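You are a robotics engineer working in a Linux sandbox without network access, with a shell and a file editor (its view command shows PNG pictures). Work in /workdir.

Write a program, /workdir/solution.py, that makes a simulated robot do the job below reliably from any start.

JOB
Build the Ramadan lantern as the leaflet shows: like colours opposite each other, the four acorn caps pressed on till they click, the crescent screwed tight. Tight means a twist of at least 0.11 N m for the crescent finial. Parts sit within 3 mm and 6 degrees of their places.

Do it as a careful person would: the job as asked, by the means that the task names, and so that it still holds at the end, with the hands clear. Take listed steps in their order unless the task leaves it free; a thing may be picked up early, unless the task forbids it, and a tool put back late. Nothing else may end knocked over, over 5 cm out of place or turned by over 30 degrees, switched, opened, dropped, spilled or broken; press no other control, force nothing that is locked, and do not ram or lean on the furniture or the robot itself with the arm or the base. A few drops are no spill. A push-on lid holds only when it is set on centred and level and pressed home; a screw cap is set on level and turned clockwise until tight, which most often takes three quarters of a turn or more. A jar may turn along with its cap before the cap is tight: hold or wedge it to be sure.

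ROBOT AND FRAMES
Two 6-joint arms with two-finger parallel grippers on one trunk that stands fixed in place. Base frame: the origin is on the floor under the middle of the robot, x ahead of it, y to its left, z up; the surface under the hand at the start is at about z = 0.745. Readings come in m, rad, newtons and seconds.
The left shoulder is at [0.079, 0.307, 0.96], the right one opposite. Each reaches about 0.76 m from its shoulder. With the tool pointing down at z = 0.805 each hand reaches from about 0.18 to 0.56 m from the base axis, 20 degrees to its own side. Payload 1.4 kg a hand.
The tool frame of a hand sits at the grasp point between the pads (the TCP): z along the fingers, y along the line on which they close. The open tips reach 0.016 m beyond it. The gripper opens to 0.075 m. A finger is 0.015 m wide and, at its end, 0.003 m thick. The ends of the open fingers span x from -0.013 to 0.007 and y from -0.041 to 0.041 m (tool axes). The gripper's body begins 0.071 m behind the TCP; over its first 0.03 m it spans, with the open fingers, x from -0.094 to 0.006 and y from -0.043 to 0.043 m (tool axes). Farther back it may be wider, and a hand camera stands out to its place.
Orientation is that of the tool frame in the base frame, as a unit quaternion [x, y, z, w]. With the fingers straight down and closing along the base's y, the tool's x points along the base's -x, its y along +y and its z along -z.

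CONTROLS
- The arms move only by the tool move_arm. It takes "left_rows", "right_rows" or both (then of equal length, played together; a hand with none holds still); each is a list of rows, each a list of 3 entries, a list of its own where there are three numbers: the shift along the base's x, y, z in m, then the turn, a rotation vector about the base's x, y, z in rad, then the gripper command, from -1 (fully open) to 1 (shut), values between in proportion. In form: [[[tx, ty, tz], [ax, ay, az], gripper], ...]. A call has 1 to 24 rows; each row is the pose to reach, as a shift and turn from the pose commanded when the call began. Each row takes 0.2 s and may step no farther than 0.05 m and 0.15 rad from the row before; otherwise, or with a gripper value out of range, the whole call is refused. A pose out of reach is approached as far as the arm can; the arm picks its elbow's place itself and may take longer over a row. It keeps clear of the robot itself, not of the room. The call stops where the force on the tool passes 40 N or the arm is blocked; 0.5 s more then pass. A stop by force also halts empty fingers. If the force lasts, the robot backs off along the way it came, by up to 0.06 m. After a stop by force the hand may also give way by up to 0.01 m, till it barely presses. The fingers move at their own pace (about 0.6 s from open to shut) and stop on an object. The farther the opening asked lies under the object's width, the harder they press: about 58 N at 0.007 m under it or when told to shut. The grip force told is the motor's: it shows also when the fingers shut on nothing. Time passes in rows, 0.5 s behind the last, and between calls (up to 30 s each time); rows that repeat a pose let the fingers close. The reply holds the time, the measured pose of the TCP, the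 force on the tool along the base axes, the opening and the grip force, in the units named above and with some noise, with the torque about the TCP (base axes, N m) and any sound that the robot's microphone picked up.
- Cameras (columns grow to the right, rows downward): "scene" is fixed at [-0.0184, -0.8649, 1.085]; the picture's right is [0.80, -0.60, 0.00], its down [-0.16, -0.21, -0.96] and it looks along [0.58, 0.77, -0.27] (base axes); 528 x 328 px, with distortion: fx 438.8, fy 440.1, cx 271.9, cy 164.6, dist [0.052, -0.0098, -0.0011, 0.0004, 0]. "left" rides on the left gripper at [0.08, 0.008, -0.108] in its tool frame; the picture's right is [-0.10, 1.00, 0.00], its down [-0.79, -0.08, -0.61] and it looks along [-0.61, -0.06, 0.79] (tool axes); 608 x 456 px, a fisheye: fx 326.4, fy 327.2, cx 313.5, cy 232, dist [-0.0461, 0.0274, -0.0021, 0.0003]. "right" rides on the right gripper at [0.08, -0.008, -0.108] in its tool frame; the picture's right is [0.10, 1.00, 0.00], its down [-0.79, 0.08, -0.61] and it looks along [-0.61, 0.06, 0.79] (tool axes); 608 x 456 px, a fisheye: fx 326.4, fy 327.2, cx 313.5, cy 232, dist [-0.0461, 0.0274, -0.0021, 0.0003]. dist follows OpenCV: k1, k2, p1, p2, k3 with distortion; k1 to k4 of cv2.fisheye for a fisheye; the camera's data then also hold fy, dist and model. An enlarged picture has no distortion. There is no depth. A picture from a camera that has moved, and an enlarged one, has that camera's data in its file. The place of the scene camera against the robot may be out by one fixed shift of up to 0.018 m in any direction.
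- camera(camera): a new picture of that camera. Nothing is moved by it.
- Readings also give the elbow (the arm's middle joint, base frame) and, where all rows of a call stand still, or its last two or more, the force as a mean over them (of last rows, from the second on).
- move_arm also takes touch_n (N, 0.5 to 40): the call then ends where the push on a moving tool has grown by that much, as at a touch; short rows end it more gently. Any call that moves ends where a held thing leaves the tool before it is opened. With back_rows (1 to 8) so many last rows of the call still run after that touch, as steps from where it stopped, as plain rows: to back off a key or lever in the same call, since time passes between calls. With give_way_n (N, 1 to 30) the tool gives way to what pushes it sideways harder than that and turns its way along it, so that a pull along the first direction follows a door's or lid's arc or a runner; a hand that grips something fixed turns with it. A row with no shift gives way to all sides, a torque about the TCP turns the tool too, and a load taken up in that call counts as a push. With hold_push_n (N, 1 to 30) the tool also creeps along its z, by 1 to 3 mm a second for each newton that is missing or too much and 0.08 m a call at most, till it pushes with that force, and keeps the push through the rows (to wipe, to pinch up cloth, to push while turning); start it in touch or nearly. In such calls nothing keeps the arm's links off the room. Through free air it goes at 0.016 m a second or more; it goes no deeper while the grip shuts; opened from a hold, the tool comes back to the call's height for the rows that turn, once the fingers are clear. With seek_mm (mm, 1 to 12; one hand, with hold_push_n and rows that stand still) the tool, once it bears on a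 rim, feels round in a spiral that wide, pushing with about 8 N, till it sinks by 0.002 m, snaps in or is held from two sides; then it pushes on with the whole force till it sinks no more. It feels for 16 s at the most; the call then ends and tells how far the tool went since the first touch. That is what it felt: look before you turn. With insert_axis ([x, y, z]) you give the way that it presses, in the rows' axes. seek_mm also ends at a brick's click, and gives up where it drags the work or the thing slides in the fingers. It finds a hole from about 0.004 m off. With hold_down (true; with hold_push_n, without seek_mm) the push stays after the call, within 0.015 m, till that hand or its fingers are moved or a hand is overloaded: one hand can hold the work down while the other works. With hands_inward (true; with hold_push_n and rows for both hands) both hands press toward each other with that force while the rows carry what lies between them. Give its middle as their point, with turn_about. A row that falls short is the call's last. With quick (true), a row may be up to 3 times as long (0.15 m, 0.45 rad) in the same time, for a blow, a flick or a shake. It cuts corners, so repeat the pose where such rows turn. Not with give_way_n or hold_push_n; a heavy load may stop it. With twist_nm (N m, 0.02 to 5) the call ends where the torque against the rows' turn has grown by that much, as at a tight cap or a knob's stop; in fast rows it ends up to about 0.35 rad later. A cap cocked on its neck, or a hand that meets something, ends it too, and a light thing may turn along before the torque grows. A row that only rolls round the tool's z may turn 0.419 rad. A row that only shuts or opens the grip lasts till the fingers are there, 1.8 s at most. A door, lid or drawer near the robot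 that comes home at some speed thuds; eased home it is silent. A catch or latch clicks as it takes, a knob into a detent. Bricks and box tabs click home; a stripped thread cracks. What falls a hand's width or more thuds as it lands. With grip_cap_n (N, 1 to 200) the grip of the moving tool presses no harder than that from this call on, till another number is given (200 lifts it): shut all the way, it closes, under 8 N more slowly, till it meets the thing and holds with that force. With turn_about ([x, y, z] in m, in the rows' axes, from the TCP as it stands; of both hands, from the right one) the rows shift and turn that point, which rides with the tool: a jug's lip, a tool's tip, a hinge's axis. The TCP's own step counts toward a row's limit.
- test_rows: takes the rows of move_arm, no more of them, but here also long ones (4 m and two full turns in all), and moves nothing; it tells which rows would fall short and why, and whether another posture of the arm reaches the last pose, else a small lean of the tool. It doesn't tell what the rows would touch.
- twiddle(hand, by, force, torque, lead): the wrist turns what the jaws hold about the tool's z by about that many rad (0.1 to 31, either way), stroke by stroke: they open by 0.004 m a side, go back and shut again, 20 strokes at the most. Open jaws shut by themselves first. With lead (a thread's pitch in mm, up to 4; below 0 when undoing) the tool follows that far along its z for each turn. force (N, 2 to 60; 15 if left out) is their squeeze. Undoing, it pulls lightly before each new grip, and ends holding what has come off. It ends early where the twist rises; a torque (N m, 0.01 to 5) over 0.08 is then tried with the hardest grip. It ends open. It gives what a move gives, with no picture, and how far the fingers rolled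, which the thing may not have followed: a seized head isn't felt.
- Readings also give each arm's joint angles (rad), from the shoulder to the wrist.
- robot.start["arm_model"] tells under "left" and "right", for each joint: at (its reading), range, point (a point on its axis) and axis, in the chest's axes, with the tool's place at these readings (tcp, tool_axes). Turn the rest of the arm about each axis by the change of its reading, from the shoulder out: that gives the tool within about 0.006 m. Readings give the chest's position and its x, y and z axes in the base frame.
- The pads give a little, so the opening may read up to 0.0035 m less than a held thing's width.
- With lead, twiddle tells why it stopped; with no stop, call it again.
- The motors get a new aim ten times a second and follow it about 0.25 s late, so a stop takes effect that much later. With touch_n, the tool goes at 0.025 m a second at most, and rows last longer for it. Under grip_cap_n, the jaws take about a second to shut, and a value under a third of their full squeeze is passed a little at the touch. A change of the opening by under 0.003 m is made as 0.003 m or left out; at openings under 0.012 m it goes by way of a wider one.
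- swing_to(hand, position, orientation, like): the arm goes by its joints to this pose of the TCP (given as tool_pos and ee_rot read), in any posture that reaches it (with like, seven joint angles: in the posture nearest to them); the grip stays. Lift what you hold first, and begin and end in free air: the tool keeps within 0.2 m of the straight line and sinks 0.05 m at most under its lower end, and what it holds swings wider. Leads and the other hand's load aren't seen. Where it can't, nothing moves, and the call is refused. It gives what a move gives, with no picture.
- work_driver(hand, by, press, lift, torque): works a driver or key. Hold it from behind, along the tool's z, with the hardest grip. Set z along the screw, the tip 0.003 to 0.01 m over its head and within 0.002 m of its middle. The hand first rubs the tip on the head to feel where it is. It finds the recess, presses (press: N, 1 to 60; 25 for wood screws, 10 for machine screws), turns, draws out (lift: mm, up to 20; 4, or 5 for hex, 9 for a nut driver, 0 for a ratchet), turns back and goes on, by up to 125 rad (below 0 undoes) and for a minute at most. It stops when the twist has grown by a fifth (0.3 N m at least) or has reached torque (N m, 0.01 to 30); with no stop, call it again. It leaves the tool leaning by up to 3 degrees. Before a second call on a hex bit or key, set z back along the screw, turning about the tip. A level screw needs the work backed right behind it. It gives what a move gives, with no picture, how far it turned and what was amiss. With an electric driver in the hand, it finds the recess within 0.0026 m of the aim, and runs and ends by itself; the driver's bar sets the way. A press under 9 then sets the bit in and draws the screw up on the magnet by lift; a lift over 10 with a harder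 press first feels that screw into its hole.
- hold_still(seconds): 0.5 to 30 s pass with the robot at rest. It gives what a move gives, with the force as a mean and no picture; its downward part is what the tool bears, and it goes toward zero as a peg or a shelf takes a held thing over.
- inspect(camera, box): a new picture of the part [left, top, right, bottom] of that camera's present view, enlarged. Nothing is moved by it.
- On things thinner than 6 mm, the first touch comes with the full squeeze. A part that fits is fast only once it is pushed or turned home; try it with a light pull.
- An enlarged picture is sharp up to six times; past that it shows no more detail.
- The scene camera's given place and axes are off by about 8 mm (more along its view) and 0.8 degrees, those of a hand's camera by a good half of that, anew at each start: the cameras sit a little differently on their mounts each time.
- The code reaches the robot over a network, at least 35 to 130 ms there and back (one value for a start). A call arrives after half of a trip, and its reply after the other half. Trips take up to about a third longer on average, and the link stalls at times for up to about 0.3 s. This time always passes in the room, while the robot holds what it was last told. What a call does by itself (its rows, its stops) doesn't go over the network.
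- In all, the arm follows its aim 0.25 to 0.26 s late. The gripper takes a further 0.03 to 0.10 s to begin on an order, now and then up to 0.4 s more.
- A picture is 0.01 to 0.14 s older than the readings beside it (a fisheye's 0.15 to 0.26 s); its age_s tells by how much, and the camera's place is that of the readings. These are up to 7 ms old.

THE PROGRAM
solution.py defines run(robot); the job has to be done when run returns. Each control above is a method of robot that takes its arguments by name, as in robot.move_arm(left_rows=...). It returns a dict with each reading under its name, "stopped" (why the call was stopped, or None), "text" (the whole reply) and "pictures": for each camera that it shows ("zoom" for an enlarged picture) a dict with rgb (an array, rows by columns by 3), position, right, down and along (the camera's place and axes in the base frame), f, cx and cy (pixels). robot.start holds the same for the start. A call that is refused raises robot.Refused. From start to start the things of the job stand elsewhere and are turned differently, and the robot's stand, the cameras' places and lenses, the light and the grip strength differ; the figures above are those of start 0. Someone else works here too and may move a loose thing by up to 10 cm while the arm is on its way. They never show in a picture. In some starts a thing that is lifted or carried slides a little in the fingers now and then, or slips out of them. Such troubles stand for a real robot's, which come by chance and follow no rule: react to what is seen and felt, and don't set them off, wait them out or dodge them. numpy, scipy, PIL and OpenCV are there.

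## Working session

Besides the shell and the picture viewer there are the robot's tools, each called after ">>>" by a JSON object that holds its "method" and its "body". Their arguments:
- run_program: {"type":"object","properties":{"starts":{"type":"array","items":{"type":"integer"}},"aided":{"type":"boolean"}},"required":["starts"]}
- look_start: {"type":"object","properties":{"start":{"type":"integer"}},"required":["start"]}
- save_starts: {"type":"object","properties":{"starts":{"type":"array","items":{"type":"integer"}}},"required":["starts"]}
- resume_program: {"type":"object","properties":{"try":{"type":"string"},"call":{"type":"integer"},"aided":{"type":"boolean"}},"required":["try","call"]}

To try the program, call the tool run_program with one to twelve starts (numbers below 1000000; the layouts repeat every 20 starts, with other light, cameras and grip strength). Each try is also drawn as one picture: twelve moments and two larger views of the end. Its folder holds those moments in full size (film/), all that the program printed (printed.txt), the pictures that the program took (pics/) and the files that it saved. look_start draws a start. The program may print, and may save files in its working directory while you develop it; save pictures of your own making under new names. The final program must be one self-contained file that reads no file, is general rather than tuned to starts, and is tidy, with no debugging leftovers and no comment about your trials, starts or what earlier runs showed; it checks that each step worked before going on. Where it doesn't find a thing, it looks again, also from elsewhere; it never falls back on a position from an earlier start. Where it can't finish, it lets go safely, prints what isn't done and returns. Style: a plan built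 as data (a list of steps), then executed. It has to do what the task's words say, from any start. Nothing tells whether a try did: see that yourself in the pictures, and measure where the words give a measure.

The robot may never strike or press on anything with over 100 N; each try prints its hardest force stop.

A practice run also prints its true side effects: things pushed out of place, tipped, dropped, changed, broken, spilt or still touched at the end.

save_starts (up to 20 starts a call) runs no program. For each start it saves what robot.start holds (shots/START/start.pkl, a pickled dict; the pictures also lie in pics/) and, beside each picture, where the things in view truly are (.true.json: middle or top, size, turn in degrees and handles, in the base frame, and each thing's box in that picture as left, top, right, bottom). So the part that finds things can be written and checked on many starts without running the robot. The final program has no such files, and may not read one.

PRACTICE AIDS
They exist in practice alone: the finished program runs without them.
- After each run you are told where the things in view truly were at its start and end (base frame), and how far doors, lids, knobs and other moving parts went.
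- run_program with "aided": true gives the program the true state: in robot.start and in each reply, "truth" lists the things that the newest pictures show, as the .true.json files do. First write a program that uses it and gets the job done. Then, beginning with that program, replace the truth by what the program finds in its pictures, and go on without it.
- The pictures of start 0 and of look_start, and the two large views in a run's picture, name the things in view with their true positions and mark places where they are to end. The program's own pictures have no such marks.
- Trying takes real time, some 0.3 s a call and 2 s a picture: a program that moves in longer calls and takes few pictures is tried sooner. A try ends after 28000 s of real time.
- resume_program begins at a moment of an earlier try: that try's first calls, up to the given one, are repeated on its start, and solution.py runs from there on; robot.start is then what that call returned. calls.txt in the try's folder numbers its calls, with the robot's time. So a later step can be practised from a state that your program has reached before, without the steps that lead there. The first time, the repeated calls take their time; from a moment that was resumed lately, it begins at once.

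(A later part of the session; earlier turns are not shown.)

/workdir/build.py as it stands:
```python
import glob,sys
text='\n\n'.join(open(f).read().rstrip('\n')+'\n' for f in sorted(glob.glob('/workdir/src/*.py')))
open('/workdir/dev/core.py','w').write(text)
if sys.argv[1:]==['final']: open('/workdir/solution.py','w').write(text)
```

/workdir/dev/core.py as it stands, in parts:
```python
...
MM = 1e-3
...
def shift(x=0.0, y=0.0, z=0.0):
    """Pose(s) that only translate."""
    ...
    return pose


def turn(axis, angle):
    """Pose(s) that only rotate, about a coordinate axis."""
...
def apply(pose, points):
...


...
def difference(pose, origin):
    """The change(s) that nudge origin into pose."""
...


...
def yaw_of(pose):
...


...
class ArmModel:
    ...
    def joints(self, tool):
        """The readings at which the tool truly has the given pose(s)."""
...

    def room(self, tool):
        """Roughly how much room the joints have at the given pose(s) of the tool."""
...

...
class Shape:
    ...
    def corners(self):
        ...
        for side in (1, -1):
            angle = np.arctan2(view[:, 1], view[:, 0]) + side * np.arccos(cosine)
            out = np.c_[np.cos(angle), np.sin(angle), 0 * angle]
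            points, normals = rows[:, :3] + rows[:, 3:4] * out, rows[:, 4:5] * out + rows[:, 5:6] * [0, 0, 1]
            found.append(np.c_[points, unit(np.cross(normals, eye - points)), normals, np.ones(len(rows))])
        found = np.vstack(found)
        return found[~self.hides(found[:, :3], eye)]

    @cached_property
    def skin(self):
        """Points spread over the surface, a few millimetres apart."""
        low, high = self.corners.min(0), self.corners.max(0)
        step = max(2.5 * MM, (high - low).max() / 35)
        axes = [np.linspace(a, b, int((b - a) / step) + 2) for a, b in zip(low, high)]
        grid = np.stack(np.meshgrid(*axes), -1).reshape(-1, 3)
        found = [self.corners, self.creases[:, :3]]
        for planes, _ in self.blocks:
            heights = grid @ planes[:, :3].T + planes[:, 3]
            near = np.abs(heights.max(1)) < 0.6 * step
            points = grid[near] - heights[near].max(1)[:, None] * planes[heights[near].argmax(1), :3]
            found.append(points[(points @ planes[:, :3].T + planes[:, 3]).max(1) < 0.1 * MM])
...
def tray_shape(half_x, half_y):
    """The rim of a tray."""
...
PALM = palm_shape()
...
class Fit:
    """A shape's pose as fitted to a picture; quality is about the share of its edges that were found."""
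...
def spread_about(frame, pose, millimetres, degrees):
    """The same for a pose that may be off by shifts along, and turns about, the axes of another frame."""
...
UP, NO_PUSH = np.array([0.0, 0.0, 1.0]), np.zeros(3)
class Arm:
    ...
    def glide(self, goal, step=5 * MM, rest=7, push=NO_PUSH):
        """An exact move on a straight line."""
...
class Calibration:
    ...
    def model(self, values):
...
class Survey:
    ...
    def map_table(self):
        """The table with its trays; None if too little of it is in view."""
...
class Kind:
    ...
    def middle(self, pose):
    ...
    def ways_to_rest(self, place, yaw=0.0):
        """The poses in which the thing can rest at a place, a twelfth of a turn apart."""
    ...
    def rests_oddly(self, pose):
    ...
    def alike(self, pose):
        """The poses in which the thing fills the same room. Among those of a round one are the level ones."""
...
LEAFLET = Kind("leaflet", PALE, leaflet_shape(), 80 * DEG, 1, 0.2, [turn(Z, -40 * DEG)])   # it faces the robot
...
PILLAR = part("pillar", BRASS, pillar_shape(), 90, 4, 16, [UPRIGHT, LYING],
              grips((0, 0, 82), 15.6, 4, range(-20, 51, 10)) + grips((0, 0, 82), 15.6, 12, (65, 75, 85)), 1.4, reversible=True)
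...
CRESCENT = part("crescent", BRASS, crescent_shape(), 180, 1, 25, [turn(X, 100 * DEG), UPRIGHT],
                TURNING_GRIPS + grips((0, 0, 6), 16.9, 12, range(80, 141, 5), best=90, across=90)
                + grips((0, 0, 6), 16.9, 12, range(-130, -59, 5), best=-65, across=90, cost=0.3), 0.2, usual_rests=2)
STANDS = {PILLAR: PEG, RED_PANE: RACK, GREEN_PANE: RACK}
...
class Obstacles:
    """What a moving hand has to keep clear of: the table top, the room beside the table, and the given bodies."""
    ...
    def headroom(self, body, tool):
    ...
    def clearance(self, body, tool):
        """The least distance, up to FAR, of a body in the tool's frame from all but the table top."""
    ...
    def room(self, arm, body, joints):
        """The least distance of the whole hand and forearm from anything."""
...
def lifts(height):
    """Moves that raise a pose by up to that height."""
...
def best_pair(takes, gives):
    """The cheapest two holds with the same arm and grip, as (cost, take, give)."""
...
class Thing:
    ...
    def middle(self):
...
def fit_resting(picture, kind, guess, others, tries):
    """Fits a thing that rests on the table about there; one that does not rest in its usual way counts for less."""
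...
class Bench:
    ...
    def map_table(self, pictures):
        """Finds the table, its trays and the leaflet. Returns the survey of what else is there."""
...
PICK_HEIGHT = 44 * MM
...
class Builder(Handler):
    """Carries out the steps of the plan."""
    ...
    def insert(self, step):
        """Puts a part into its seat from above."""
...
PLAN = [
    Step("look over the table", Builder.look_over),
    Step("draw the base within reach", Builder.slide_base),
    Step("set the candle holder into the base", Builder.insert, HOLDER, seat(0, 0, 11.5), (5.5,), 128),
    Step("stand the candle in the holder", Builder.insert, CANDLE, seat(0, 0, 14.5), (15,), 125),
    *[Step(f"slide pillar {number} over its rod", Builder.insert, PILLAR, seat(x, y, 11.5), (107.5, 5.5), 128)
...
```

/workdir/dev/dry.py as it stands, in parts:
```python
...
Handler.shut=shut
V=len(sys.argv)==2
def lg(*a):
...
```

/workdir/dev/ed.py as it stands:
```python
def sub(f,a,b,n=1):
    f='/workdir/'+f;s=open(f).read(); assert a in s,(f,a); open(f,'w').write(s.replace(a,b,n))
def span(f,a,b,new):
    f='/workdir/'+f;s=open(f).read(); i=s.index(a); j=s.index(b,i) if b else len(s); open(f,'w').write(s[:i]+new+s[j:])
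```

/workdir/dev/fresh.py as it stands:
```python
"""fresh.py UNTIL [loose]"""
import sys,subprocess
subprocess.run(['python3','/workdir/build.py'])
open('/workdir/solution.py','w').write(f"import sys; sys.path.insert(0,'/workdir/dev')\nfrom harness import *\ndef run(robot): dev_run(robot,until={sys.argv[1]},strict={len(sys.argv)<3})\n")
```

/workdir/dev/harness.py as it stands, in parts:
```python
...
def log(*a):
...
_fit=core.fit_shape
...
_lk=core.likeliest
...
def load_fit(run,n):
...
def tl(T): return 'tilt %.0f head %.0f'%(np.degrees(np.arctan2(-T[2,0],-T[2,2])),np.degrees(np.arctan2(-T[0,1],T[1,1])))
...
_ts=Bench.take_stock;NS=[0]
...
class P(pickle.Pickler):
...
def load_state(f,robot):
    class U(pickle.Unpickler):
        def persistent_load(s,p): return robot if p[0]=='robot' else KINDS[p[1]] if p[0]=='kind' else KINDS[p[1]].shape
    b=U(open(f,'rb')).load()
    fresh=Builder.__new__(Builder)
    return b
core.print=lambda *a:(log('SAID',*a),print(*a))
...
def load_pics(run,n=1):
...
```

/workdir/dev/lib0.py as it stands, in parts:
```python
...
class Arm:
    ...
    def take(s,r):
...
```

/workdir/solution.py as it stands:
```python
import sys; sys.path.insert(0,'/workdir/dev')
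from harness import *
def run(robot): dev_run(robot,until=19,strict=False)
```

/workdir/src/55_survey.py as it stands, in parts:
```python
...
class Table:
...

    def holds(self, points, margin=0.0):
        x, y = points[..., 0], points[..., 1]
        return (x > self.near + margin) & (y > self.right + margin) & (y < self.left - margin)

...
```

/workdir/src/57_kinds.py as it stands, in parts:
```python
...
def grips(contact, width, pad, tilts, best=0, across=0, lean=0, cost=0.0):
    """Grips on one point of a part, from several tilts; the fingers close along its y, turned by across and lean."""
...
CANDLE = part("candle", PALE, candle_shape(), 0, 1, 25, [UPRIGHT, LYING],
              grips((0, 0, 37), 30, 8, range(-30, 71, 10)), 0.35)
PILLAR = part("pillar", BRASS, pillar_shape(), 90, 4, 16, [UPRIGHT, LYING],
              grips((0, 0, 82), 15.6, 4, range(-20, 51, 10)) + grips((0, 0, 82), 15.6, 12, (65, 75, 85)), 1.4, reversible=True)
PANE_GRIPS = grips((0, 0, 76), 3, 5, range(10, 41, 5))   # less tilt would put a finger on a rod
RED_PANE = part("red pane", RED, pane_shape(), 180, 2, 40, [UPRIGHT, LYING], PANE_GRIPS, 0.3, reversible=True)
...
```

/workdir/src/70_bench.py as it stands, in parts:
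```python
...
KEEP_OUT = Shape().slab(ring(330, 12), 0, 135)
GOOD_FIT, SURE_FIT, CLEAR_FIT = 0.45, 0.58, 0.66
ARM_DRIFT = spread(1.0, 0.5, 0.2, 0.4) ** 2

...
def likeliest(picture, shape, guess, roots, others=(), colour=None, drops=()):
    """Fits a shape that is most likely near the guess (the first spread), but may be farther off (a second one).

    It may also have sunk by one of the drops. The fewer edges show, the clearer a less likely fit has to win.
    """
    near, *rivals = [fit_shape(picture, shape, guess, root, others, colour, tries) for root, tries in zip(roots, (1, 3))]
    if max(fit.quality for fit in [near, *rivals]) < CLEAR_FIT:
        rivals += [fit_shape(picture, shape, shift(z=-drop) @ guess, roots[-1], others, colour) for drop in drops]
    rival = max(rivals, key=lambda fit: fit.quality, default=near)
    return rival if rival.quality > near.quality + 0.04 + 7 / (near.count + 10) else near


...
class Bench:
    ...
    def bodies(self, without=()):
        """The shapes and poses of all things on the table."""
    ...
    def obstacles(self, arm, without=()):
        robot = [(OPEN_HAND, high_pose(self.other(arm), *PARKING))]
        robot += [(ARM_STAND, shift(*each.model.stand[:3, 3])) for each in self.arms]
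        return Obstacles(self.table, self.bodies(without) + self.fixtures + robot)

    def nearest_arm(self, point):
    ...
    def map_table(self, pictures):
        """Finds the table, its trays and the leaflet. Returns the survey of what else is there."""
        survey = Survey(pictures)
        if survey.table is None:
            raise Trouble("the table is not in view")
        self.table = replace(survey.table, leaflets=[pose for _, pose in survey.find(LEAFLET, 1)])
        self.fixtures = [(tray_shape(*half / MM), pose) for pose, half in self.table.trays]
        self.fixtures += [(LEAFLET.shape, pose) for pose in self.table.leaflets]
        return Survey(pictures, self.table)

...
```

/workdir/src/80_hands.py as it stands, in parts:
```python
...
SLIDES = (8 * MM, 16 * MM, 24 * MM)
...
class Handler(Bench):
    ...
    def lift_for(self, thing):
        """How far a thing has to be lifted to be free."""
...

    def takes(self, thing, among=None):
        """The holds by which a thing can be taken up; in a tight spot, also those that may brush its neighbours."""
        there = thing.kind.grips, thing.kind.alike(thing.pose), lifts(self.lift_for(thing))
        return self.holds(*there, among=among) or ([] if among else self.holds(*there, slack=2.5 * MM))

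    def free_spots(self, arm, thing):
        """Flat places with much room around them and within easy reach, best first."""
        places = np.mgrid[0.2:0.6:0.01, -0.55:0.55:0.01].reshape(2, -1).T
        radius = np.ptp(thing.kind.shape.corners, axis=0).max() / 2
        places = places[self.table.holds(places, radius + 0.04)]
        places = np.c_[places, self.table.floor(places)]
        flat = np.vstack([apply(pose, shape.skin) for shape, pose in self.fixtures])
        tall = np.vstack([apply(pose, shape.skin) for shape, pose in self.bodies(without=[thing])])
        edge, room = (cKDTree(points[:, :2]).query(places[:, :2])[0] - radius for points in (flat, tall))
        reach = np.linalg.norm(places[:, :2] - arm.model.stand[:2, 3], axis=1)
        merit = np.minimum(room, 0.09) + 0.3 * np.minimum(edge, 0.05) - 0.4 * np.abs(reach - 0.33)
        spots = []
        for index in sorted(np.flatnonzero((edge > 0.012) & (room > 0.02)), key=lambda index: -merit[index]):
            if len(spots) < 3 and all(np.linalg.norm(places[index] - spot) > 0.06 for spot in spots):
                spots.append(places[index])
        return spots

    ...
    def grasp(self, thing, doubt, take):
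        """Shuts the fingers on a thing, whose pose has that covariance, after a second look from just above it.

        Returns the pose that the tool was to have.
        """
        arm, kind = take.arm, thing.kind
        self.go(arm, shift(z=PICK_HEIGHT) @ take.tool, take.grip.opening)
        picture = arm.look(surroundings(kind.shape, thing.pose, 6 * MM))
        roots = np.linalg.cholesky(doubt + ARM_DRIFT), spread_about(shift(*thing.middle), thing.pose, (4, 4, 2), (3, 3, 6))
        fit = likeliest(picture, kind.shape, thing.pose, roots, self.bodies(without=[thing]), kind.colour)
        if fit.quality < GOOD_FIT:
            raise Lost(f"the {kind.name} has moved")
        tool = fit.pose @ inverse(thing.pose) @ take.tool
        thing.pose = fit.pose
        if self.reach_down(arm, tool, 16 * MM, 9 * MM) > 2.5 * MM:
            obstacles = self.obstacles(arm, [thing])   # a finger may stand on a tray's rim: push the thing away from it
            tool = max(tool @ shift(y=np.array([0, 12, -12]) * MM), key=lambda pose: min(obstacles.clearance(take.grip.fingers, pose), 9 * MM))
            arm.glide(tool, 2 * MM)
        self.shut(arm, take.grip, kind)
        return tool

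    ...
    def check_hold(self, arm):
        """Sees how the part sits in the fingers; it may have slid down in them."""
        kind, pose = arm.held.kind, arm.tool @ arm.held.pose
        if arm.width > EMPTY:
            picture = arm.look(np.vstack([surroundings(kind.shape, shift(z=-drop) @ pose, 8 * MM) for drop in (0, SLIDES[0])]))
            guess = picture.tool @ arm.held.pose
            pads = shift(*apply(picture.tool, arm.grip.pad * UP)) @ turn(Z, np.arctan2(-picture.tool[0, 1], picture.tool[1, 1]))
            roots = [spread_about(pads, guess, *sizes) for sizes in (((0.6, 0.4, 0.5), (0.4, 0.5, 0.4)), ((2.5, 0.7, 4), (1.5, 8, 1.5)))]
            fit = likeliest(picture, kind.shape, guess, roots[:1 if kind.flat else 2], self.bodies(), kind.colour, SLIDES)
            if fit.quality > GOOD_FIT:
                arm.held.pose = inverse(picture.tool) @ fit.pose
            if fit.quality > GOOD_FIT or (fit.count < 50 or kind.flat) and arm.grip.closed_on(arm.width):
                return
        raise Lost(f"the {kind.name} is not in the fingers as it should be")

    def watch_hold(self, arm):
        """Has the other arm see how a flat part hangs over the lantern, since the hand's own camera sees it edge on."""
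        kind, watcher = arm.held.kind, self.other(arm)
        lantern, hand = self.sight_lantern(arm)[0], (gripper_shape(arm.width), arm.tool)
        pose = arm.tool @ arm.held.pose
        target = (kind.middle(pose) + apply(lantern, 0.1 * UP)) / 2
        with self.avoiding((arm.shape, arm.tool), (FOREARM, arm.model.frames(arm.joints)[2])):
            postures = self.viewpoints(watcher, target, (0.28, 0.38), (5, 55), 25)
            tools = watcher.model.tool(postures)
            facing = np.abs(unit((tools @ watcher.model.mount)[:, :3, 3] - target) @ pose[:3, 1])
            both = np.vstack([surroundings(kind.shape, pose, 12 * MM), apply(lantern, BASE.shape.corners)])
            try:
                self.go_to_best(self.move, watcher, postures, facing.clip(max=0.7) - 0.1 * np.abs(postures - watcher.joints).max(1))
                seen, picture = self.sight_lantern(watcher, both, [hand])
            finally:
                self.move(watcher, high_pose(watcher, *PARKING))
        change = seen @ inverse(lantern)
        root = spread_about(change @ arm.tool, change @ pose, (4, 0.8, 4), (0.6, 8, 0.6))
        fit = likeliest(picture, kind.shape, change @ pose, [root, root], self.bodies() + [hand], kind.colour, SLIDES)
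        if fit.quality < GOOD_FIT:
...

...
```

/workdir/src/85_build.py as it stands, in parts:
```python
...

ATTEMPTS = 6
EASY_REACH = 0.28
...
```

```bash
cd /workdir && cat > /tmp/e4.py <<'EOF'
from ed import *
F='src/55_survey.py'
sub(F,'''    def holds(self, points''','''    @cached_property
    def rims(self):
        return [(tray_shape(*half / MM), pose) for pose, half in self.trays]

    def holds(self, points''')
F='src/70_bench.py'
sub(F,'''        self.fixtures = [(tray_shape(*half / MM), pose) for pose, half in self.table.trays]
        self.fixtures += [(LEAFLET.shape, pose) for pose in self.table.leaflets]
''','''        self.fixtures = self.table.rims + [(LEAFLET.shape, pose) for pose in self.table.leaflets]
''')
F='src/80_hands.py'
span(F,'            obstacles = self.obstacles(arm, [thing])   # a finger','            arm.glide(tool, 2 * MM)','''            rims = Obstacles(self.table, self.table.rims)   # a finger may stand on one: push the thing away from it
            tool = max(tool @ shift(y=np.array([0, 12, -12]) * MM), key=lambda pose: min(rims.clearance(take.grip.fingers, pose), 9 * MM))
''')
EOF
PYTHONPATH=dev python3 /tmp/e4.py && python3 build.py && cat > /tmp/s1.py <<'EOF'
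import sys; sys.path.insert(0,'/workdir/dev')
from harness import *
import harness,re,core
core.likeliest=harness._lk;core.fit_shape=harness._fit
rng=np.random.default_rng(int(sys.argv[1]));want=sys.argv[2].split(',')
items=[]
for f in sorted(glob.glob('/workdir/runs/030_start*/log.txt')):
    for l in open(f):
        m=re.search(r'fit(\d+) check_hold (\w+) q([\d.]+)',l)
        if m and m.group(2) in want: items.append((f.split('/')[-2],int(m.group(1)),m.group(2),float(m.group(3))))
for name in want:
    sel=[i for i in items if i[2]==name and i[3]>.5];res={d:[] for d in (0,6,13,19)}
    for k in rng.permutation(len(sel))[:10]:
        run,n,_,q=sel[k];who,p,shape,guess,roots,others,colour=load_fit(run,n)
        true=harness._lk(p,shape,guess,roots,others,colour).pose
        pads=shift(*apply(p.tool,.008*UP))@turn(Z,np.arctan2(-p.tool[0,1],p.tool[1,1]))
        for d in res:
            g=shift(z=d*MM)@guess
            r=[spread_about(pads,g,*s) for s in (((0.6,0.4,0.5),(0.4,0.5,0.4)),((2.5,0.7,4),(1.5,8,1.5)) if name!='pane' else ((0.7,0.5,4),(0.5,0.8,0.5)))]
            f=harness._lk(p,shape,g,r,others,colour,SLIDES);e=difference(f.pose,true)
            res[d].append('%.1f/%.2f'%(np.linalg.norm(e[:3])*1e3,f.quality))
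    for d in res: print(name,d,' '.join(res[d]),flush=True)
EOF
export OMP_NUM_THREADS=1 OPENBLAS_NUM_THREADS=1; (python3 /tmp/s1.py 0 pane,pillar,holder,cap > /tmp/o1 2>&1 &  python3 /tmp/s1.py 0 candle,plate,dome,crescent > /tmp/o2 2>&1; wait; cat /tmp/o1 /tmp/o2)
```

```text
pane 0 0.5/0.69 0.0/0.82 6.8/0.71 0.0/0.84 0.0/0.70 0.0/0.74 0.0/0.75 0.0/0.61 0.0/0.68 0.0/0.71
pane 6 7.0/0.63 0.3/0.86 9.0/0.72 0.1/0.85 0.1/0.71 0.1/0.74 5.7/0.69 4.7/0.58 5.9/0.64 5.7/0.65
pane 13 2.9/0.71 0.3/0.87 7.2/0.72 0.1/0.84 0.3/0.71 4.2/0.67 3.2/0.72 3.5/0.63 0.4/0.68 5.2/0.69
pane 19 0.6/0.74 18.8/0.65 7.0/0.71 0.1/0.84 2.6/0.72 0.0/0.75 1.3/0.75 0.6/0.62 0.4/0.69 7.2/0.67
pillar 0 0.0/0.84 0.0/0.80 0.0/0.75 0.0/0.71 0.0/0.80 0.0/0.69 0.0/0.66 0.0/0.65 0.0/0.76 0.0/0.83
pillar 6 0.0/0.83 0.2/0.80 0.5/0.76 0.4/0.72 0.1/0.80 0.7/0.71 0.0/0.66 1.5/0.70 0.4/0.77 0.0/0.83
pillar 13 12.0/0.67 0.3/0.81 0.6/0.76 0.6/0.72 16.2/0.66 0.8/0.70 0.1/0.67 1.4/0.70 0.4/0.77 0.0/0.83
pillar 19 19.2/0.73 19.4/0.67 0.7/0.76 0.6/0.72 19.1/0.67 0.7/0.71 0.1/0.66 1.4/0.70 0.5/0.77 19.9/0.70
holder 0 0.0/0.71 0.0/0.76 0.0/0.79 0.0/0.77 0.0/0.79 0.0/0.78 0.0/0.77 0.0/0.81 0.0/0.74 0.0/0.73
holder 6 0.1/0.71 0.0/0.76 0.0/0.79 0.1/0.77 0.0/0.79 0.0/0.78 0.1/0.77 0.1/0.81 0.0/0.74 0.0/0.73
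holder 13 0.1/0.70 0.0/0.77 0.1/0.79 0.0/0.77 0.0/0.79 0.1/0.78 0.1/0.77 0.1/0.81 0.0/0.74 0.0/0.73
holder 19 0.1/0.71 0.0/0.76 0.1/0.79 0.1/0.77 0.0/0.79 0.0/0.78 0.0/0.77 0.1/0.81 0.0/0.74 0.0/0.73
cap 0 0.0/0.80 0.0/0.77 0.0/0.64 0.0/0.70 0.4/0.67 0.0/0.79 0.1/0.57 0.0/0.76 0.0/0.72 0.0/0.78
cap 6 0.0/0.80 0.7/0.79 1.8/0.65 0.5/0.71 1.1/0.72 0.9/0.82 4.2/0.77 0.2/0.76 0.5/0.76 0.2/0.79
cap 13 0.1/0.79 0.7/0.80 3.8/0.68 0.5/0.71 1.1/0.72 1.0/0.82 5.9/0.67 0.2/0.76 0.6/0.76 0.2/0.79
cap 19 0.1/0.80 0.7/0.80 2.5/0.65 0.5/0.71 1.0/0.72 1.1/0.81 0.2/0.74 0.2/0.77 0.7/0.76 0.3/0.79
candle 0 0.0/0.66 0.0/0.67 0.0/0.63 0.0/0.68 0.0/0.67 0.0/0.65 0.0/0.62 0.0/0.65 0.0/0.65 0.0/0.69
candle 6 0.1/0.67 0.0/0.66 0.1/0.64 0.0/0.68 0.1/0.67 0.0/0.65 0.2/0.63 0.1/0.67 0.0/0.65 0.0/0.69
candle 13 0.1/0.67 0.1/0.67 0.1/0.64 0.0/0.68 0.1/0.67 0.0/0.65 0.3/0.66 0.0/0.70 0.0/0.65 0.0/0.70
candle 19 0.1/0.67 0.0/0.68 0.1/0.64 0.0/0.68 0.0/0.67 0.0/0.65 0.2/0.63 0.1/0.66 0.0/0.65 0.0/0.70
plate 0 0.0/0.81 0.0/0.86 0.0/0.68 0.0/0.82 0.0/0.81 0.0/0.83 0.0/0.84 0.0/0.81 0.0/0.81 0.0/0.80
plate 6 0.0/0.81 0.0/0.87 0.0/0.68 0.0/0.82 0.0/0.81 0.1/0.84 0.0/0.84 0.0/0.81 0.0/0.81 0.0/0.80
plate 13 0.1/0.81 0.0/0.87 0.0/0.68 0.0/0.82 0.0/0.81 0.1/0.84 0.0/0.84 0.0/0.81 0.1/0.81 0.0/0.80
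plate 19 0.1/0.81 0.0/0.87 0.0/0.68 0.0/0.82 0.0/0.82 0.1/0.84 0.0/0.84 0.0/0.81 0.0/0.81 0.0/0.80
dome 0 0.0/0.69 0.0/0.70 0.0/0.67 0.0/0.61 0.0/0.56 0.0/0.63 0.1/0.54 0.0/0.70 0.0/0.69 0.0/0.65
dome 6 0.1/0.69 0.1/0.70 0.2/0.66 0.2/0.61 0.7/0.59 0.1/0.64 0.9/0.57 0.1/0.70 0.2/0.70 0.1/0.65
dome 13 0.1/0.69 0.2/0.70 0.2/0.66 0.1/0.61 0.7/0.59 0.1/0.64 1.0/0.58 0.1/0.70 0.2/0.70 0.0/0.65
dome 19 0.1/0.70 0.1/0.70 0.2/0.66 0.2/0.61 0.7/0.58 0.1/0.64 1.0/0.57 0.1/0.70 0.2/0.70 0.1/0.66
crescent 0 0.0/0.67 0.0/0.73 0.0/0.76 0.0/0.67 0.0/0.79 0.0/0.65 0.0/0.76 0.0/0.65 0.0/0.74 0.0/0.72
crescent 6 0.0/0.67 0.4/0.75 0.0/0.76 0.1/0.67 0.3/0.80 0.1/0.65 0.3/0.76 0.1/0.66 0.3/0.75 0.2/0.72
crescent 13 0.0/0.68 0.4/0.75 0.0/0.76 0.1/0.67 0.3/0.80 0.1/0.65 0.2/0.77 0.0/0.67 0.3/0.75 0.1/0.72
crescent 19 0.0/0.67 0.3/0.75 0.0/0.76 0.1/0.67 0.3/0.80 0.1/0.65 0.4/0.77 0.0/0.67 0.3/0.75 0.1/0.72
```

```bash
cd /workdir && cat > /tmp/e5.py <<'EOF'
from ed import *
F='src/70_bench.py'
sub(F,'''    if max(fit.quality for fit in [near, *rivals]) < CLEAR_FIT:
        rivals +=''','''    rivals +=''')
sub(F,'GOOD_FIT, SURE_FIT, CLEAR_FIT = 0.45, 0.58, 0.66\n','GOOD_FIT, SURE_FIT = 0.45, 0.58\n')
F='src/80_hands.py'
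sub(F,'''            fit = likeliest(picture, kind.shape, guess, roots[:1 if kind.flat else 2], self.bodies(), kind.colour, SLIDES)
''','''            roots, slides = (roots[:1], ()) if kind.flat else (roots, SLIDES)
            fit = likeliest(picture, kind.shape, guess, roots, self.bodies(), kind.colour, slides)
''')
sub(F,'''        root = spread_about(change @ arm.tool, change @ pose, (4, 0.8, 4), (0.6, 8, 0.6))
''','''        roots = [spread_about(change @ arm.tool, change @ pose, (size, 0.8, size), (0.6, 2 * size, 0.6)) for size in (2, 4)]
''')
sub(F,'change @ pose, [root, root], self','change @ pose, roots, self')
EOF
PYTHONPATH=dev python3 /tmp/e5.py && python3 build.py && cat > /tmp/s2.py <<'EOF'
import sys; sys.path.insert(0,'/workdir/dev')
from harness import *
import harness,re,core
core.likeliest=harness._lk;core.fit_shape=harness._fit
rng=np.random.default_rng(int(sys.argv[1]))
items=[]
for f in sorted(glob.glob('/workdir/runs/030_start*/log.txt')):
    for l in open(f):
        m=re.search(r'fit(\d+) watch (\w+) q([\d.]+)',l)
        if m: items.append((f.split('/')[-2],int(m.group(1)),m.group(2),float(m.group(3))))
print(len(items),np.round(np.sort([i[3] for i in items])[:10],2))
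res={d:[] for d in (0,6,13,19)}
for k in rng.permutation(len(items))[:16]:
    run,n,_,q=items[k];who,p,shape,guess,root,others,colour=load_fit(run,n)
    true=harness._fit(p,shape,guess,root,others,colour).pose;tool=others[-1][1]
    for d in res:
        g=shift(z=d*MM)@guess
        r=[spread_about(tool,g,(s,.8,s),(.6,2*s,.6)) for s in (2,4)]
        f=harness._lk(p,shape,g,r,others,colour,SLIDES);e=difference(f.pose,true)
        res[d].append('%.1f/%.2f'%(np.linalg.norm(e[:3])*1e3,f.quality))
for d in res: print(d,' '.join(res[d]),flush=True)
EOF
export OMP_NUM_THREADS=1 OPENBLAS_NUM_THREADS=1; (python3 /tmp/s1.py 0 pillar,cap > /tmp/o1 2>&1 &  python3 /tmp/s2.py 0 > /tmp/o2 2>&1; wait; cat /tmp/o1 /tmp/o2)
```

```text
pillar 0 0.0/0.78 0.0/0.77 0.0/0.80 0.0/0.83 0.0/0.82 0.0/0.72 0.0/0.70 0.0/0.70 0.0/0.76 0.0/0.73
pillar 6 0.1/0.78 0.6/0.77 0.0/0.81 0.7/0.85 0.3/0.83 0.2/0.72 0.4/0.72 0.5/0.71 0.1/0.77 0.9/0.75
pillar 13 0.1/0.78 0.7/0.77 0.1/0.81 0.7/0.85 0.2/0.83 0.2/0.72 0.4/0.72 0.6/0.71 0.1/0.77 0.9/0.75
pillar 19 0.1/0.78 0.7/0.77 0.0/0.81 0.6/0.85 0.2/0.83 0.1/0.72 1.2/0.69 0.7/0.71 0.2/0.76 0.9/0.75
cap 0 0.0/0.72 0.0/0.74 0.0/0.77 0.0/0.73 0.0/0.78 0.0/0.77 0.0/0.79 0.0/0.83 0.0/0.72 0.0/0.66
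cap 6 0.3/0.74 0.2/0.75 0.5/0.78 0.4/0.73 1.1/0.78 0.0/0.77 0.1/0.79 0.1/0.83 1.2/0.78 1.1/0.74
cap 13 0.3/0.73 0.3/0.75 0.5/0.78 0.4/0.73 0.3/0.78 0.0/0.77 0.1/0.79 0.1/0.83 1.2/0.78 1.6/0.65
cap 19 0.2/0.73 0.3/0.75 0.5/0.78 0.3/0.73 0.8/0.83 0.0/0.77 0.1/0.79 0.1/0.83 1.3/0.78 1.1/0.67
47 [0.54 0.57 0.58 0.6  0.62 0.63 0.63 0.64 0.65 0.65]
0 0.0/0.68 0.3/0.80 0.2/0.74 0.0/0.72 0.1/0.64 0.0/0.70 0.1/0.65 0.0/0.79 0.0/0.69 0.2/0.81 0.1/0.71 0.0/0.66 0.0/0.63 0.1/0.78 0.1/0.68 0.0/0.77
6 0.5/0.68 0.1/0.81 0.0/0.75 0.1/0.72 0.6/0.65 0.3/0.70 0.4/0.65 0.4/0.78 0.5/0.69 0.2/0.81 0.2/0.70 0.3/0.66 0.3/0.63 0.1/0.78 0.5/0.68 0.2/0.77
13 0.3/0.68 0.0/0.81 0.0/0.74 0.1/0.72 0.2/0.64 0.1/0.70 0.1/0.65 0.0/0.79 0.1/0.69 0.1/0.81 0.2/0.71 0.2/0.67 0.0/0.64 0.0/0.78 0.1/0.69 0.0/0.77
19 0.3/0.68 0.0/0.81 0.0/0.75 0.0/0.72 0.3/0.65 0.1/0.70 0.2/0.65 0.1/0.79 0.1/0.69 0.1/0.81 0.1/0.71 0.0/0.66 0.0/0.64 0.0/0.78 0.2/0.69 0.1/0.77
```

```bash
cd /workdir && PYTHONPATH=dev python3 - <<'EOF'
from ed import *
sub('dev/harness.py','''    fresh=Builder.__new__(Builder)
''','''    if isinstance(b,Builder):
        b.__dict__.setdefault('whim',0.0);b.table.__dict__.setdefault('leaflets',[p for s,p in b.fixtures if len(s.creases) and s.corners[:,2].max()>.2])
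''')
EOF
cat > /tmp/p1.py <<'EOF'
import sys; sys.path.insert(0,'/workdir/dev')
from harness import *
b=load_state('/workdir/runs/030_start32/state07.pkl',None)
for t in b.loose: print(t.kind.name,np.round(t.middle,3),round(np.degrees(yaw_of(t.pose))),np.round(t.pose[:3,2],2))
who,p,kind,pose,o=load_fit('030_start32',55)
th=[t for t in b.loose if t.kind is PILLAR][0]
fit=max((fit_resting(p,kind,g,o,1) for g in kind.ways_to_rest([*kind.middle(pose)[:2],.75],yaw_of(pose))),key=Fit.merit)
th.pose=fit.pose;print(fit.quality,np.round(fit.pose,3),th.middle)
for arm in b.arms:
    ob=b.obstacles(arm)
    for g in PILLAR.grips:
        for P_ in PILLAR.alike(th.pose):
            T=P_@g.pose
            if T[2,2]<-.3:
                J=arm.model.joints(T)
                print(arm.name,tl(T),'room %.2f'%arm.model.room(T),'head %.1f %.1f'%(ob.headroom(g.fingers,T)*1e3,ob.headroom(PALM,T)*1e3),'clear %.1f %.1f'%(ob.clearance(g.fingers,T)*1e3,ob.clearance(PALM,T)*1e3))
EOF
python3 /tmp/p1.py
```

```text
top plate [ 0.472 -0.227  0.758] 28 [0. 0. 1.]
dome [ 0.523 -0.347  0.787] 13 [0. 0. 1.]
red pane [0.517 0.311 0.794] 80 [0. 0. 1.]
red pane [0.393 0.417 0.794] 90 [0. 0. 1.]
green pane [0.519 0.419 0.794] 85 [0. 0. 1.]
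green pane [0.389 0.315 0.794] 85 [0. 0. 1.]
pillar [0.385 0.253 0.758] -89 [-1.   -0.02  0.  ]
crescent [ 0.434 -0.399  0.756] -82 [-0.97 -0.15 -0.17]
acorn cap [ 0.357 -0.347  0.757] -74 [-0.96 -0.28  0.  ]
acorn cap [ 0.425 -0.347  0.757] 149 [0.52 0.86 0.  ]
acorn cap [ 0.321 -0.293  0.757] -74 [-0.96 -0.28  0.  ]
acorn cap [ 0.467 -0.335  0.757] -74 [-0.96 -0.28  0.  ]
0.6634829020384976 [[ 0.006 -0.003  1.     0.339]
 [ 1.    -0.013 -0.006  0.253]
 [ 0.013  1.     0.003  0.758]
 [ 0.     0.     0.     1.   ]] [0.387 0.253 0.758]
right tilt 70 head 180 room -1.00 head -2.2 -64.2 clear 6.5 -6.1
right tilt 70 head -0 room -0.03 head -2.3 -60.2 clear 6.5 18.7
right tilt -70 head -0 room -1.00 head -60.8 -57.8 clear 4.8 -15.6
right tilt -70 head 180 room -1.00 head -56.6 -53.6 clear -7.2 -4.4
right tilt -60 head -0 room -1.00 head -44.7 -40.3 clear -1.4 -12.5
right tilt -60 head 180 room -1.00 head -40.6 -36.2 clear -7.0 -1.2
right tilt -50 head -0 room -1.00 head -27.0 -21.3 clear -4.6 -12.4
right tilt -50 head 180 room -1.00 head -22.9 -17.2 clear -7.2 5.4
right tilt -40 head -0 room -1.00 head -8.3 -1.4 clear -8.9 -12.5
right tilt -40 head 180 room -1.00 head -5.6 2.6 clear -3.7 16.9
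right tilt -25 head -0 room -1.00 head 1.5 35.9 clear -8.9 -12.2
right tilt -25 head 180 room -1.00 head 1.2 39.9 clear 6.5 30.0
right tilt -15 head -0 room -1.00 head 2.2 55.7 clear -7.9 -12.1
right tilt -15 head 180 room -1.00 head 2.0 59.8 clear 6.5 30.0
right tilt -5 head -0 room -1.00 head 3.1 74.1 clear -6.0 -12.4
right tilt -5 head 180 room -1.00 head 2.9 78.3 clear 6.5 27.8
left tilt 70 head 180 room -1.00 head -2.2 -64.2 clear 6.5 -6.1
left tilt 70 head -0 room -0.68 head -2.3 -60.2 clear 6.5 18.7
left tilt -70 head -0 room -1.00 head -60.8 -57.8 clear 4.8 -15.6
left tilt -70 head 180 room -1.00 head -56.6 -53.6 clear -7.2 -4.4
left tilt -60 head -0 room -1.00 head -44.7 -40.3 clear -1.4 -12.5
left tilt -60 head 180 room -0.95 head -40.6 -36.2 clear -7.0 -1.2
left tilt -50 head -0 room -1.00 head -27.0 -21.3 clear -4.6 -12.4
left tilt -50 head 180 room -0.91 head -22.9 -17.2 clear -7.2 5.4
left tilt -40 head -0 room -1.00 head -8.3 -1.4 clear -8.9 -12.5
left tilt -40 head 180 room -0.90 head -5.6 2.6 clear -3.7 16.9
left tilt -25 head -0 room 0.07 head 1.5 35.9 clear -8.9 -12.2
left tilt -25 head 180 room -0.90 head 1.2 39.9 clear 6.5 30.0
left tilt -15 head -0 room 0.35 head 2.2 55.7 clear -7.9 -12.1
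left tilt -15 head 180 room -0.91 head 2.0 59.8 clear 6.5 30.0
left tilt -5 head -0 room 0.49 head 3.1 74.1 clear -6.0 -12.4
left tilt -5 head 180 room -0.93 head 2.9 78.3 clear 6.5 27.8
```

```bash
cd /workdir && cat > /tmp/v1.py <<'EOF'
import sys; sys.path.insert(0,'/workdir/dev')
from harness import *
import harness
for run in sys.argv[1:]:
    b=load_state(f'/workdir/runs/{run}/state01.pkl',None);old=list(b.loose)
    pics,lantern,built=load_pics(run,1)
    sv=b.map_table(pics);harness._ts(b,sv)
    b.fixtures += [(STANDS[t.kind], t.pose) for t in b.loose if t.kind in STANDS and t.pose[2, 2] > 0.9]
    ch=[]
    for t in b.loose:
        d=min((np.linalg.norm(t.middle-o.middle) for o in old if o.kind is t.kind),default=9)
        if d>.004 or t.kind is CRESCENT or t.kind.rests_oddly(t.pose): ch.append((t.kind.name,np.round(t.middle,3).tolist(),'%.0f'%(d*1e3),'%.2f'%t.pose[2,2]))
    print(run,len(old),len(b.loose),ch,[np.round(2e3*h).tolist() for _,h in b.table.trays],flush=True)
    os.makedirs(f'/workdir/runs/{run}b',exist_ok=True);P(open(f'/workdir/runs/{run}b/state01.pkl','wb')).dump(b)
EOF
export OMP_NUM_THREADS=1 OPENBLAS_NUM_THREADS=1; (python3 /tmp/v1.py 030_start{21,22,23,24,26,27} > /tmp/o1 2>&1 &  python3 /tmp/v1.py 030_start{28,29,30,32,33,35} > /tmp/o2 2>&1; wait; cat /tmp/o1 /tmp/o2)
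```

```text
030_start21 17 17 [('crescent', [0.561, -0.383, 0.756], '0', '-0.17')] [[298.0, 319.0], [320.0, 299.0]]
030_start22 17 17 [('crescent', [0.513, -0.287, 0.756], '0', '-0.17')] [[322.0, 297.0], [298.0, 317.0]]
030_start23 17 17 [('crescent', [0.281, -0.268, 0.756], '0', '-0.17')] [[315.0, 298.0], [300.0, 319.0]]
030_start24 17 17 [('crescent', [0.367, -0.295, 0.756], '0', '-0.17')] [[318.0, 302.0], [319.0, 298.0]]
030_start26 17 17 [('crescent', [0.335, -0.179, 0.756], '0', '-0.17')] [[299.0, 320.0], [318.0, 298.0]]
030_start27 17 17 [('crescent', [0.527, -0.444, 0.756], '0', '-0.17')] [[315.0, 297.0], [298.0, 320.0]]
030_start28 17 17 [('crescent', [0.353, -0.457, 0.756], '0', '-0.17')] [[321.0, 303.0], [315.0, 294.0]]
030_start29 17 17 [('crescent', [0.333, -0.297, 0.756], '0', '-0.17')] [[320.0, 298.0], [301.0, 320.0]]
030_start30 16 17 [('crescent', [0.511, -0.367, 0.772], '9000', '1.00'), ('acorn cap', [0.477, -0.351, 0.757], '38', '0.00')] [[318.0, 300.0], [321.0, 298.0]]
030_start32 17 17 [('crescent', [0.434, -0.401, 0.756], '2', '-0.17')] [[318.0, 297.0], [319.0, 297.0]]
030_start33 17 17 [('crescent', [0.369, -0.243, 0.756], '0', '-0.17')] [[298.0, 320.0], [300.0, 319.0]]
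030_start35 16 17 [('crescent', [0.477, -0.377, 0.772], '9000', '1.00'), ('acorn cap', [0.445, -0.281, 0.757], '59', '0.00')] [[319.0, 299.0], [318.0, 297.0]]
```

```bash
cd /workdir && export OMP_NUM_THREADS=1 OPENBLAS_NUM_THREADS=1; (python3 dev/dry.py 030_start{21,22,23,24,26,27}b > /tmp/o1 2>&1 &  python3 dev/dry.py 030_start{28,29,30,32,33,35}b > /tmp/o2 2>&1; wait; cat /tmp/o1 /tmp/o2 | cut -c1-250)
```

```text
030_start21b [0.34  0.004] cpu 35 sim 1137 []
030_start22b [0.334 0.101] cpu 35 sim 993 []
030_start23b [ 0.339 -0.003] cpu 37 sim 960 []
030_start24b [0.337 0.038] cpu 33 sim 983 []
030_start26b [ 0.341 -0.002] cpu 33 sim 981 []
030_start27b [0.338 0.001] cpu 29 sim 976 []
030_start28b [0.338 0.001] cpu 36 sim 1151 []
030_start29b [0.332 0.027] cpu 40 sim 1051 []
030_start30b [0.345 0.012] cpu 31 sim 938 []
030_start32b [ 0.342 -0.003] cpu 38 sim 1038 []
030_start33b [0.38  0.084] cpu 29 sim 981 []
030_start35b [0.344 0.005] cpu 30 sim 985 []
```

```bash
cd /workdir && cat > /tmp/e6.py <<'EOF'
from ed import *
F='src/70_bench.py'
sub(F,'''        return Obstacles(self.table, self.bodies(without) + self.fixtures + robot)
''','''        fixtures = [each for each in self.fixtures if not any(each is other for other in without)]
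        return Obstacles(self.table, self.bodies(without) + fixtures + robot)
''')
F='src/80_hands.py'
span(F,'    def takes(','    def free_spots(','''    def takes(self, thing, among=None):
        """The holds by which a thing can be taken up; in a tight spot, also those that may brush its neighbours or a tray's rim."""
        there = thing.kind.grips, thing.kind.alike(thing.pose), lifts(self.lift_for(thing))
        found = self.holds(*there, among=among)
        if found or among:
            return found
        return self.holds(*there, slack=2.5 * MM) or self.holds(*there, self.table.rims, slack=2.5 * MM)

''')
sub('src/85_build.py','ATTEMPTS = 6','ATTEMPTS = 8')
sub('src/57_kinds.py','''(65, 75, 85)), 1.4, reversible=True)''','''(65, 75, 85))
              + [grip for z in (47.5, 82) for grip in grips((0, 0, z), 15.6, 12, (-105, -90, -75, 90, 105), cost=1)], 1.4, reversible=True)''')
sub('src/57_kinds.py','''grips((0, 0, 37), 30, 8, range(-30, 71, 10)), 0.35)''','''grips((0, 0, 37), 30, 8, range(-30, 71, 10)) + grips((0, 0, 25), 30, 8, (-105, -90, -75, 90, 105), cost=1), 0.35)''')
EOF
PYTHONPATH=dev python3 /tmp/e6.py && python3 build.py && cat > /tmp/d2.py <<'EOF'
import sys,re
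src=open('/workdir/dev/dry.py').read()
src=src.replace("state01.pkl","state%02d.pkl'%FIRST+'").replace("[1:]:\n        t0","[FIRST:LAST]:\n        t0").replace("for run in sys.argv[1:]:","for run in RUNS:").replace("V=len(sys.argv)==2","V=True")
FIRST,LAST=int(sys.argv[2]),int(sys.argv[3]);RUNS=[sys.argv[1]]
src=src.replace("b=load_state(f'/workdir/runs/{run}/state%02d.pkl'%FIRST+'',None);","b=load_state(f'/workdir/runs/{run}/state%02d.pkl'%FIRST,None);b.random=np.random.default_rng(int(sys.argv[4]) if len(sys.argv)>4 else 0);")
exec(src)
EOF
cp /tmp/d2.py dev/dry2.py; export OMP_NUM_THREADS=1 OPENBLAS_NUM_THREADS=1; python3 dev/dry2.py 030_start32 7 8; python3 dev/dry2.py 030_start33 14 15;  python3 dev/dry2.py 030_start29 16 17; python3 dev/dry2.py 030_start28 9 10; python3 dev/dry2.py 030_start28 8 9
```

```text
7 slide pillar 4 over its rod 0.9s 3
030_start32 [0.355 0.012] cpu 1 sim 3 ['7:the pillar cannot be turned the right way']
 > grasp acorn cap right at [ 0.279 -0.261  0.757] tilt -20 head 105 cost 2.51
 > carry tilt 70 head 61 room 0.82
 > on pin [-0.2, 0.2, 4.6, 0.0, -0.0, 60.0]
 > clasp acorn cap left tilt 10 head -89 cost 0.84 yaw -90 z 111.5
14 press acorn cap 2 onto its rod 2.3s 61
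030_start33 [0.386 0.09 ] cpu 2 sim 61 []
 > grasp acorn cap right at [ 0.265 -0.101  0.757] tilt 40 head 90 cost 2.38
 > carry tilt -50 head -69 room 0.36
 > on pin [-0.0, -0.0, 4.4, -0.0, 0.0, -75.0]
 > clasp acorn cap left tilt 0 head 51 cost 0.67 yaw 45 z 111.5
16 press acorn cap 4 onto its rod 3.2s 63
030_start29 [0.346 0.039] cpu 3 sim 63 []
 > grasp red pane left at [0.455 0.255 0.794] tilt 15 head -85 cost 0.55
 > carry tilt 15 head -115 room 0.29
9 slide a red pane into the grooves 1.0s 49
030_start28 [0.356 0.013] cpu 1 sim 49 []
 > grasp red pane left at [0.331 0.355 0.794] tilt 25 head 90 cost 0.56
 > carry tilt 25 head -115 room 0.15
8 slide a red pane into the grooves 0.5s 51
030_start28 [0.356 0.013] cpu 1 sim 51 []
```

```bash
cd /workdir && cat > /tmp/p2.py <<'EOF'
import sys; sys.path.insert(0,'/workdir/dev')
from harness import *
b=load_state('/workdir/runs/030_start32/state07.pkl',None)
th=[t for t in b.loose if t.kind is PILLAR][0];step=PLAN[7];kind=PILLAR
nm=lambda h:(h.arm.name[0],[i for i,g in enumerate(kind.grips) if g is h.grip][0],tl(h.tool),round(h.cost,1))
gives=b.holds(kind.grips,b.lantern@kind.alike(step.seat),lifts(step.clear*MM),[th]);print('gives',[nm(h) for h in gives])
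takes=b.takes(th);print('takes',[nm(h) for h in takes])
for spot in b.free_spots(takes[0].arm,th):
    print(spot)
    for pose in kind.ways_to_rest(spot):
        there = kind.grips, kind.alike(pose), lifts(PICK_HEIGHT), [th]
        print(np.round(pose[:3,2],1),'onward %.1f'%best_pair(b.holds(*there,gives),gives)[0],'put %.1f'%best_pair(takes,b.holds(*there,takes))[0],[nm(h)[:2] for h in b.holds(*there) if 8<=nm(h)[1]<=10])
EOF
python3 /tmp/p2.py | cut -c1-420 | head -40
```

```text
gives [('r', 0, 'tilt -20 head 148', np.float64(0.9)), ('r', 1, 'tilt -10 head 148', np.float64(0.7)), ('r', 2, 'tilt 0 head 148', np.float64(0.6)), ('r', 3, 'tilt 10 head 58', np.float64(0.5)), ('r', 4, 'tilt 20 head 58', np.float64(0.5)), ('r', 5, 'tilt 30 head 58', np.float64(0.4)), ('r', 6, 'tilt 40 head 58', np.float64(0.4)), ('r', 7, 'tilt 50 head 58', np.float64(0.6)), ('r', 8, 'tilt 65 head 58', np.float64(0.
takes [('l', 11, 'tilt -15 head 1', np.float64(2.4))]
[0.55  0.11  0.745]
[0. 0. 1.] onward 1.3 put inf [('r', 8), ('l', 8)]
[0. 0. 1.] onward 1.4 put inf [('l', 8)]
[0. 0. 1.] onward 1.3 put inf [('r', 8), ('l', 8)]
[ 0. -1.  0.] onward inf put 5.1 [('l', 9), ('l', 10)]
[ 0.5 -0.9  0. ] onward inf put inf []
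[ 0.9 -0.5  0. ] onward inf put inf []
[ 1. -0.  0.] onward inf put inf []
[0.9 0.5 0. ] onward inf put inf []
[0.5 0.9 0. ] onward inf put inf []
[-0.  1.  0.] onward inf put 5.1 [('l', 9), ('l', 10)]
[-0.5  0.9  0. ] onward inf put inf []
[-0.9  0.5  0. ] onward inf put inf []
[-1. -0.  0.] onward inf put inf []
[-0.9 -0.5  0. ] onward inf put inf []
[-0.5 -0.9  0. ] onward inf put inf []
[0.57  0.05  0.745]
[0. 0. 1.] onward 2.2 put inf [('r', 8), ('l', 8)]
[0. 0. 1.] onward 1.5 put inf [('r', 8), ('l', 8)]
[0. 0. 1.] onward 1.4 put inf [('r', 8), ('l', 8)]
[ 0. -1.  0.] onward 3.7 put inf [('l', 8)]
[ 0.5 -0.9  0. ] onward inf put inf []
[ 0.9 -0.5  0. ] onward inf put inf []
[ 1. -0.  0.] onward inf put inf []
[0.9 0.5 0. ] onward 5.4 put inf [('l', 8)]
[0.5 0.9 0. ] onward inf put inf []
[-0.  1.  0.] onward 3.7 put inf [('l', 8)]
[-0.5  0.9  0. ] onward inf put inf []
[-0.9  0.5  0. ] onward inf put inf []
[-1. -0.  0.] onward inf put inf []
[-0.9 -0.5  0. ] onward 5.4 put inf [('l', 8)]
[-0.5 -0.9  0. ] onward inf put inf []
[0.49  0.11  0.745]
[0. 0. 1.] onward 1.2 put inf [('r', 8)]
[0. 0. 1.] onward 1.2 put inf [('l', 8)]
[0. 0. 1.] onward 1.1 put inf [('l', 8)]
[ 0. -1.  0.] onward inf put 5.0 [('l', 9), ('l', 10)]
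[ 0.5 -0.9  0. ] onward inf put inf []
```

```bash
cd /workdir
python3 dev/fresh.py 19 loose
```

```text
(no output)
```

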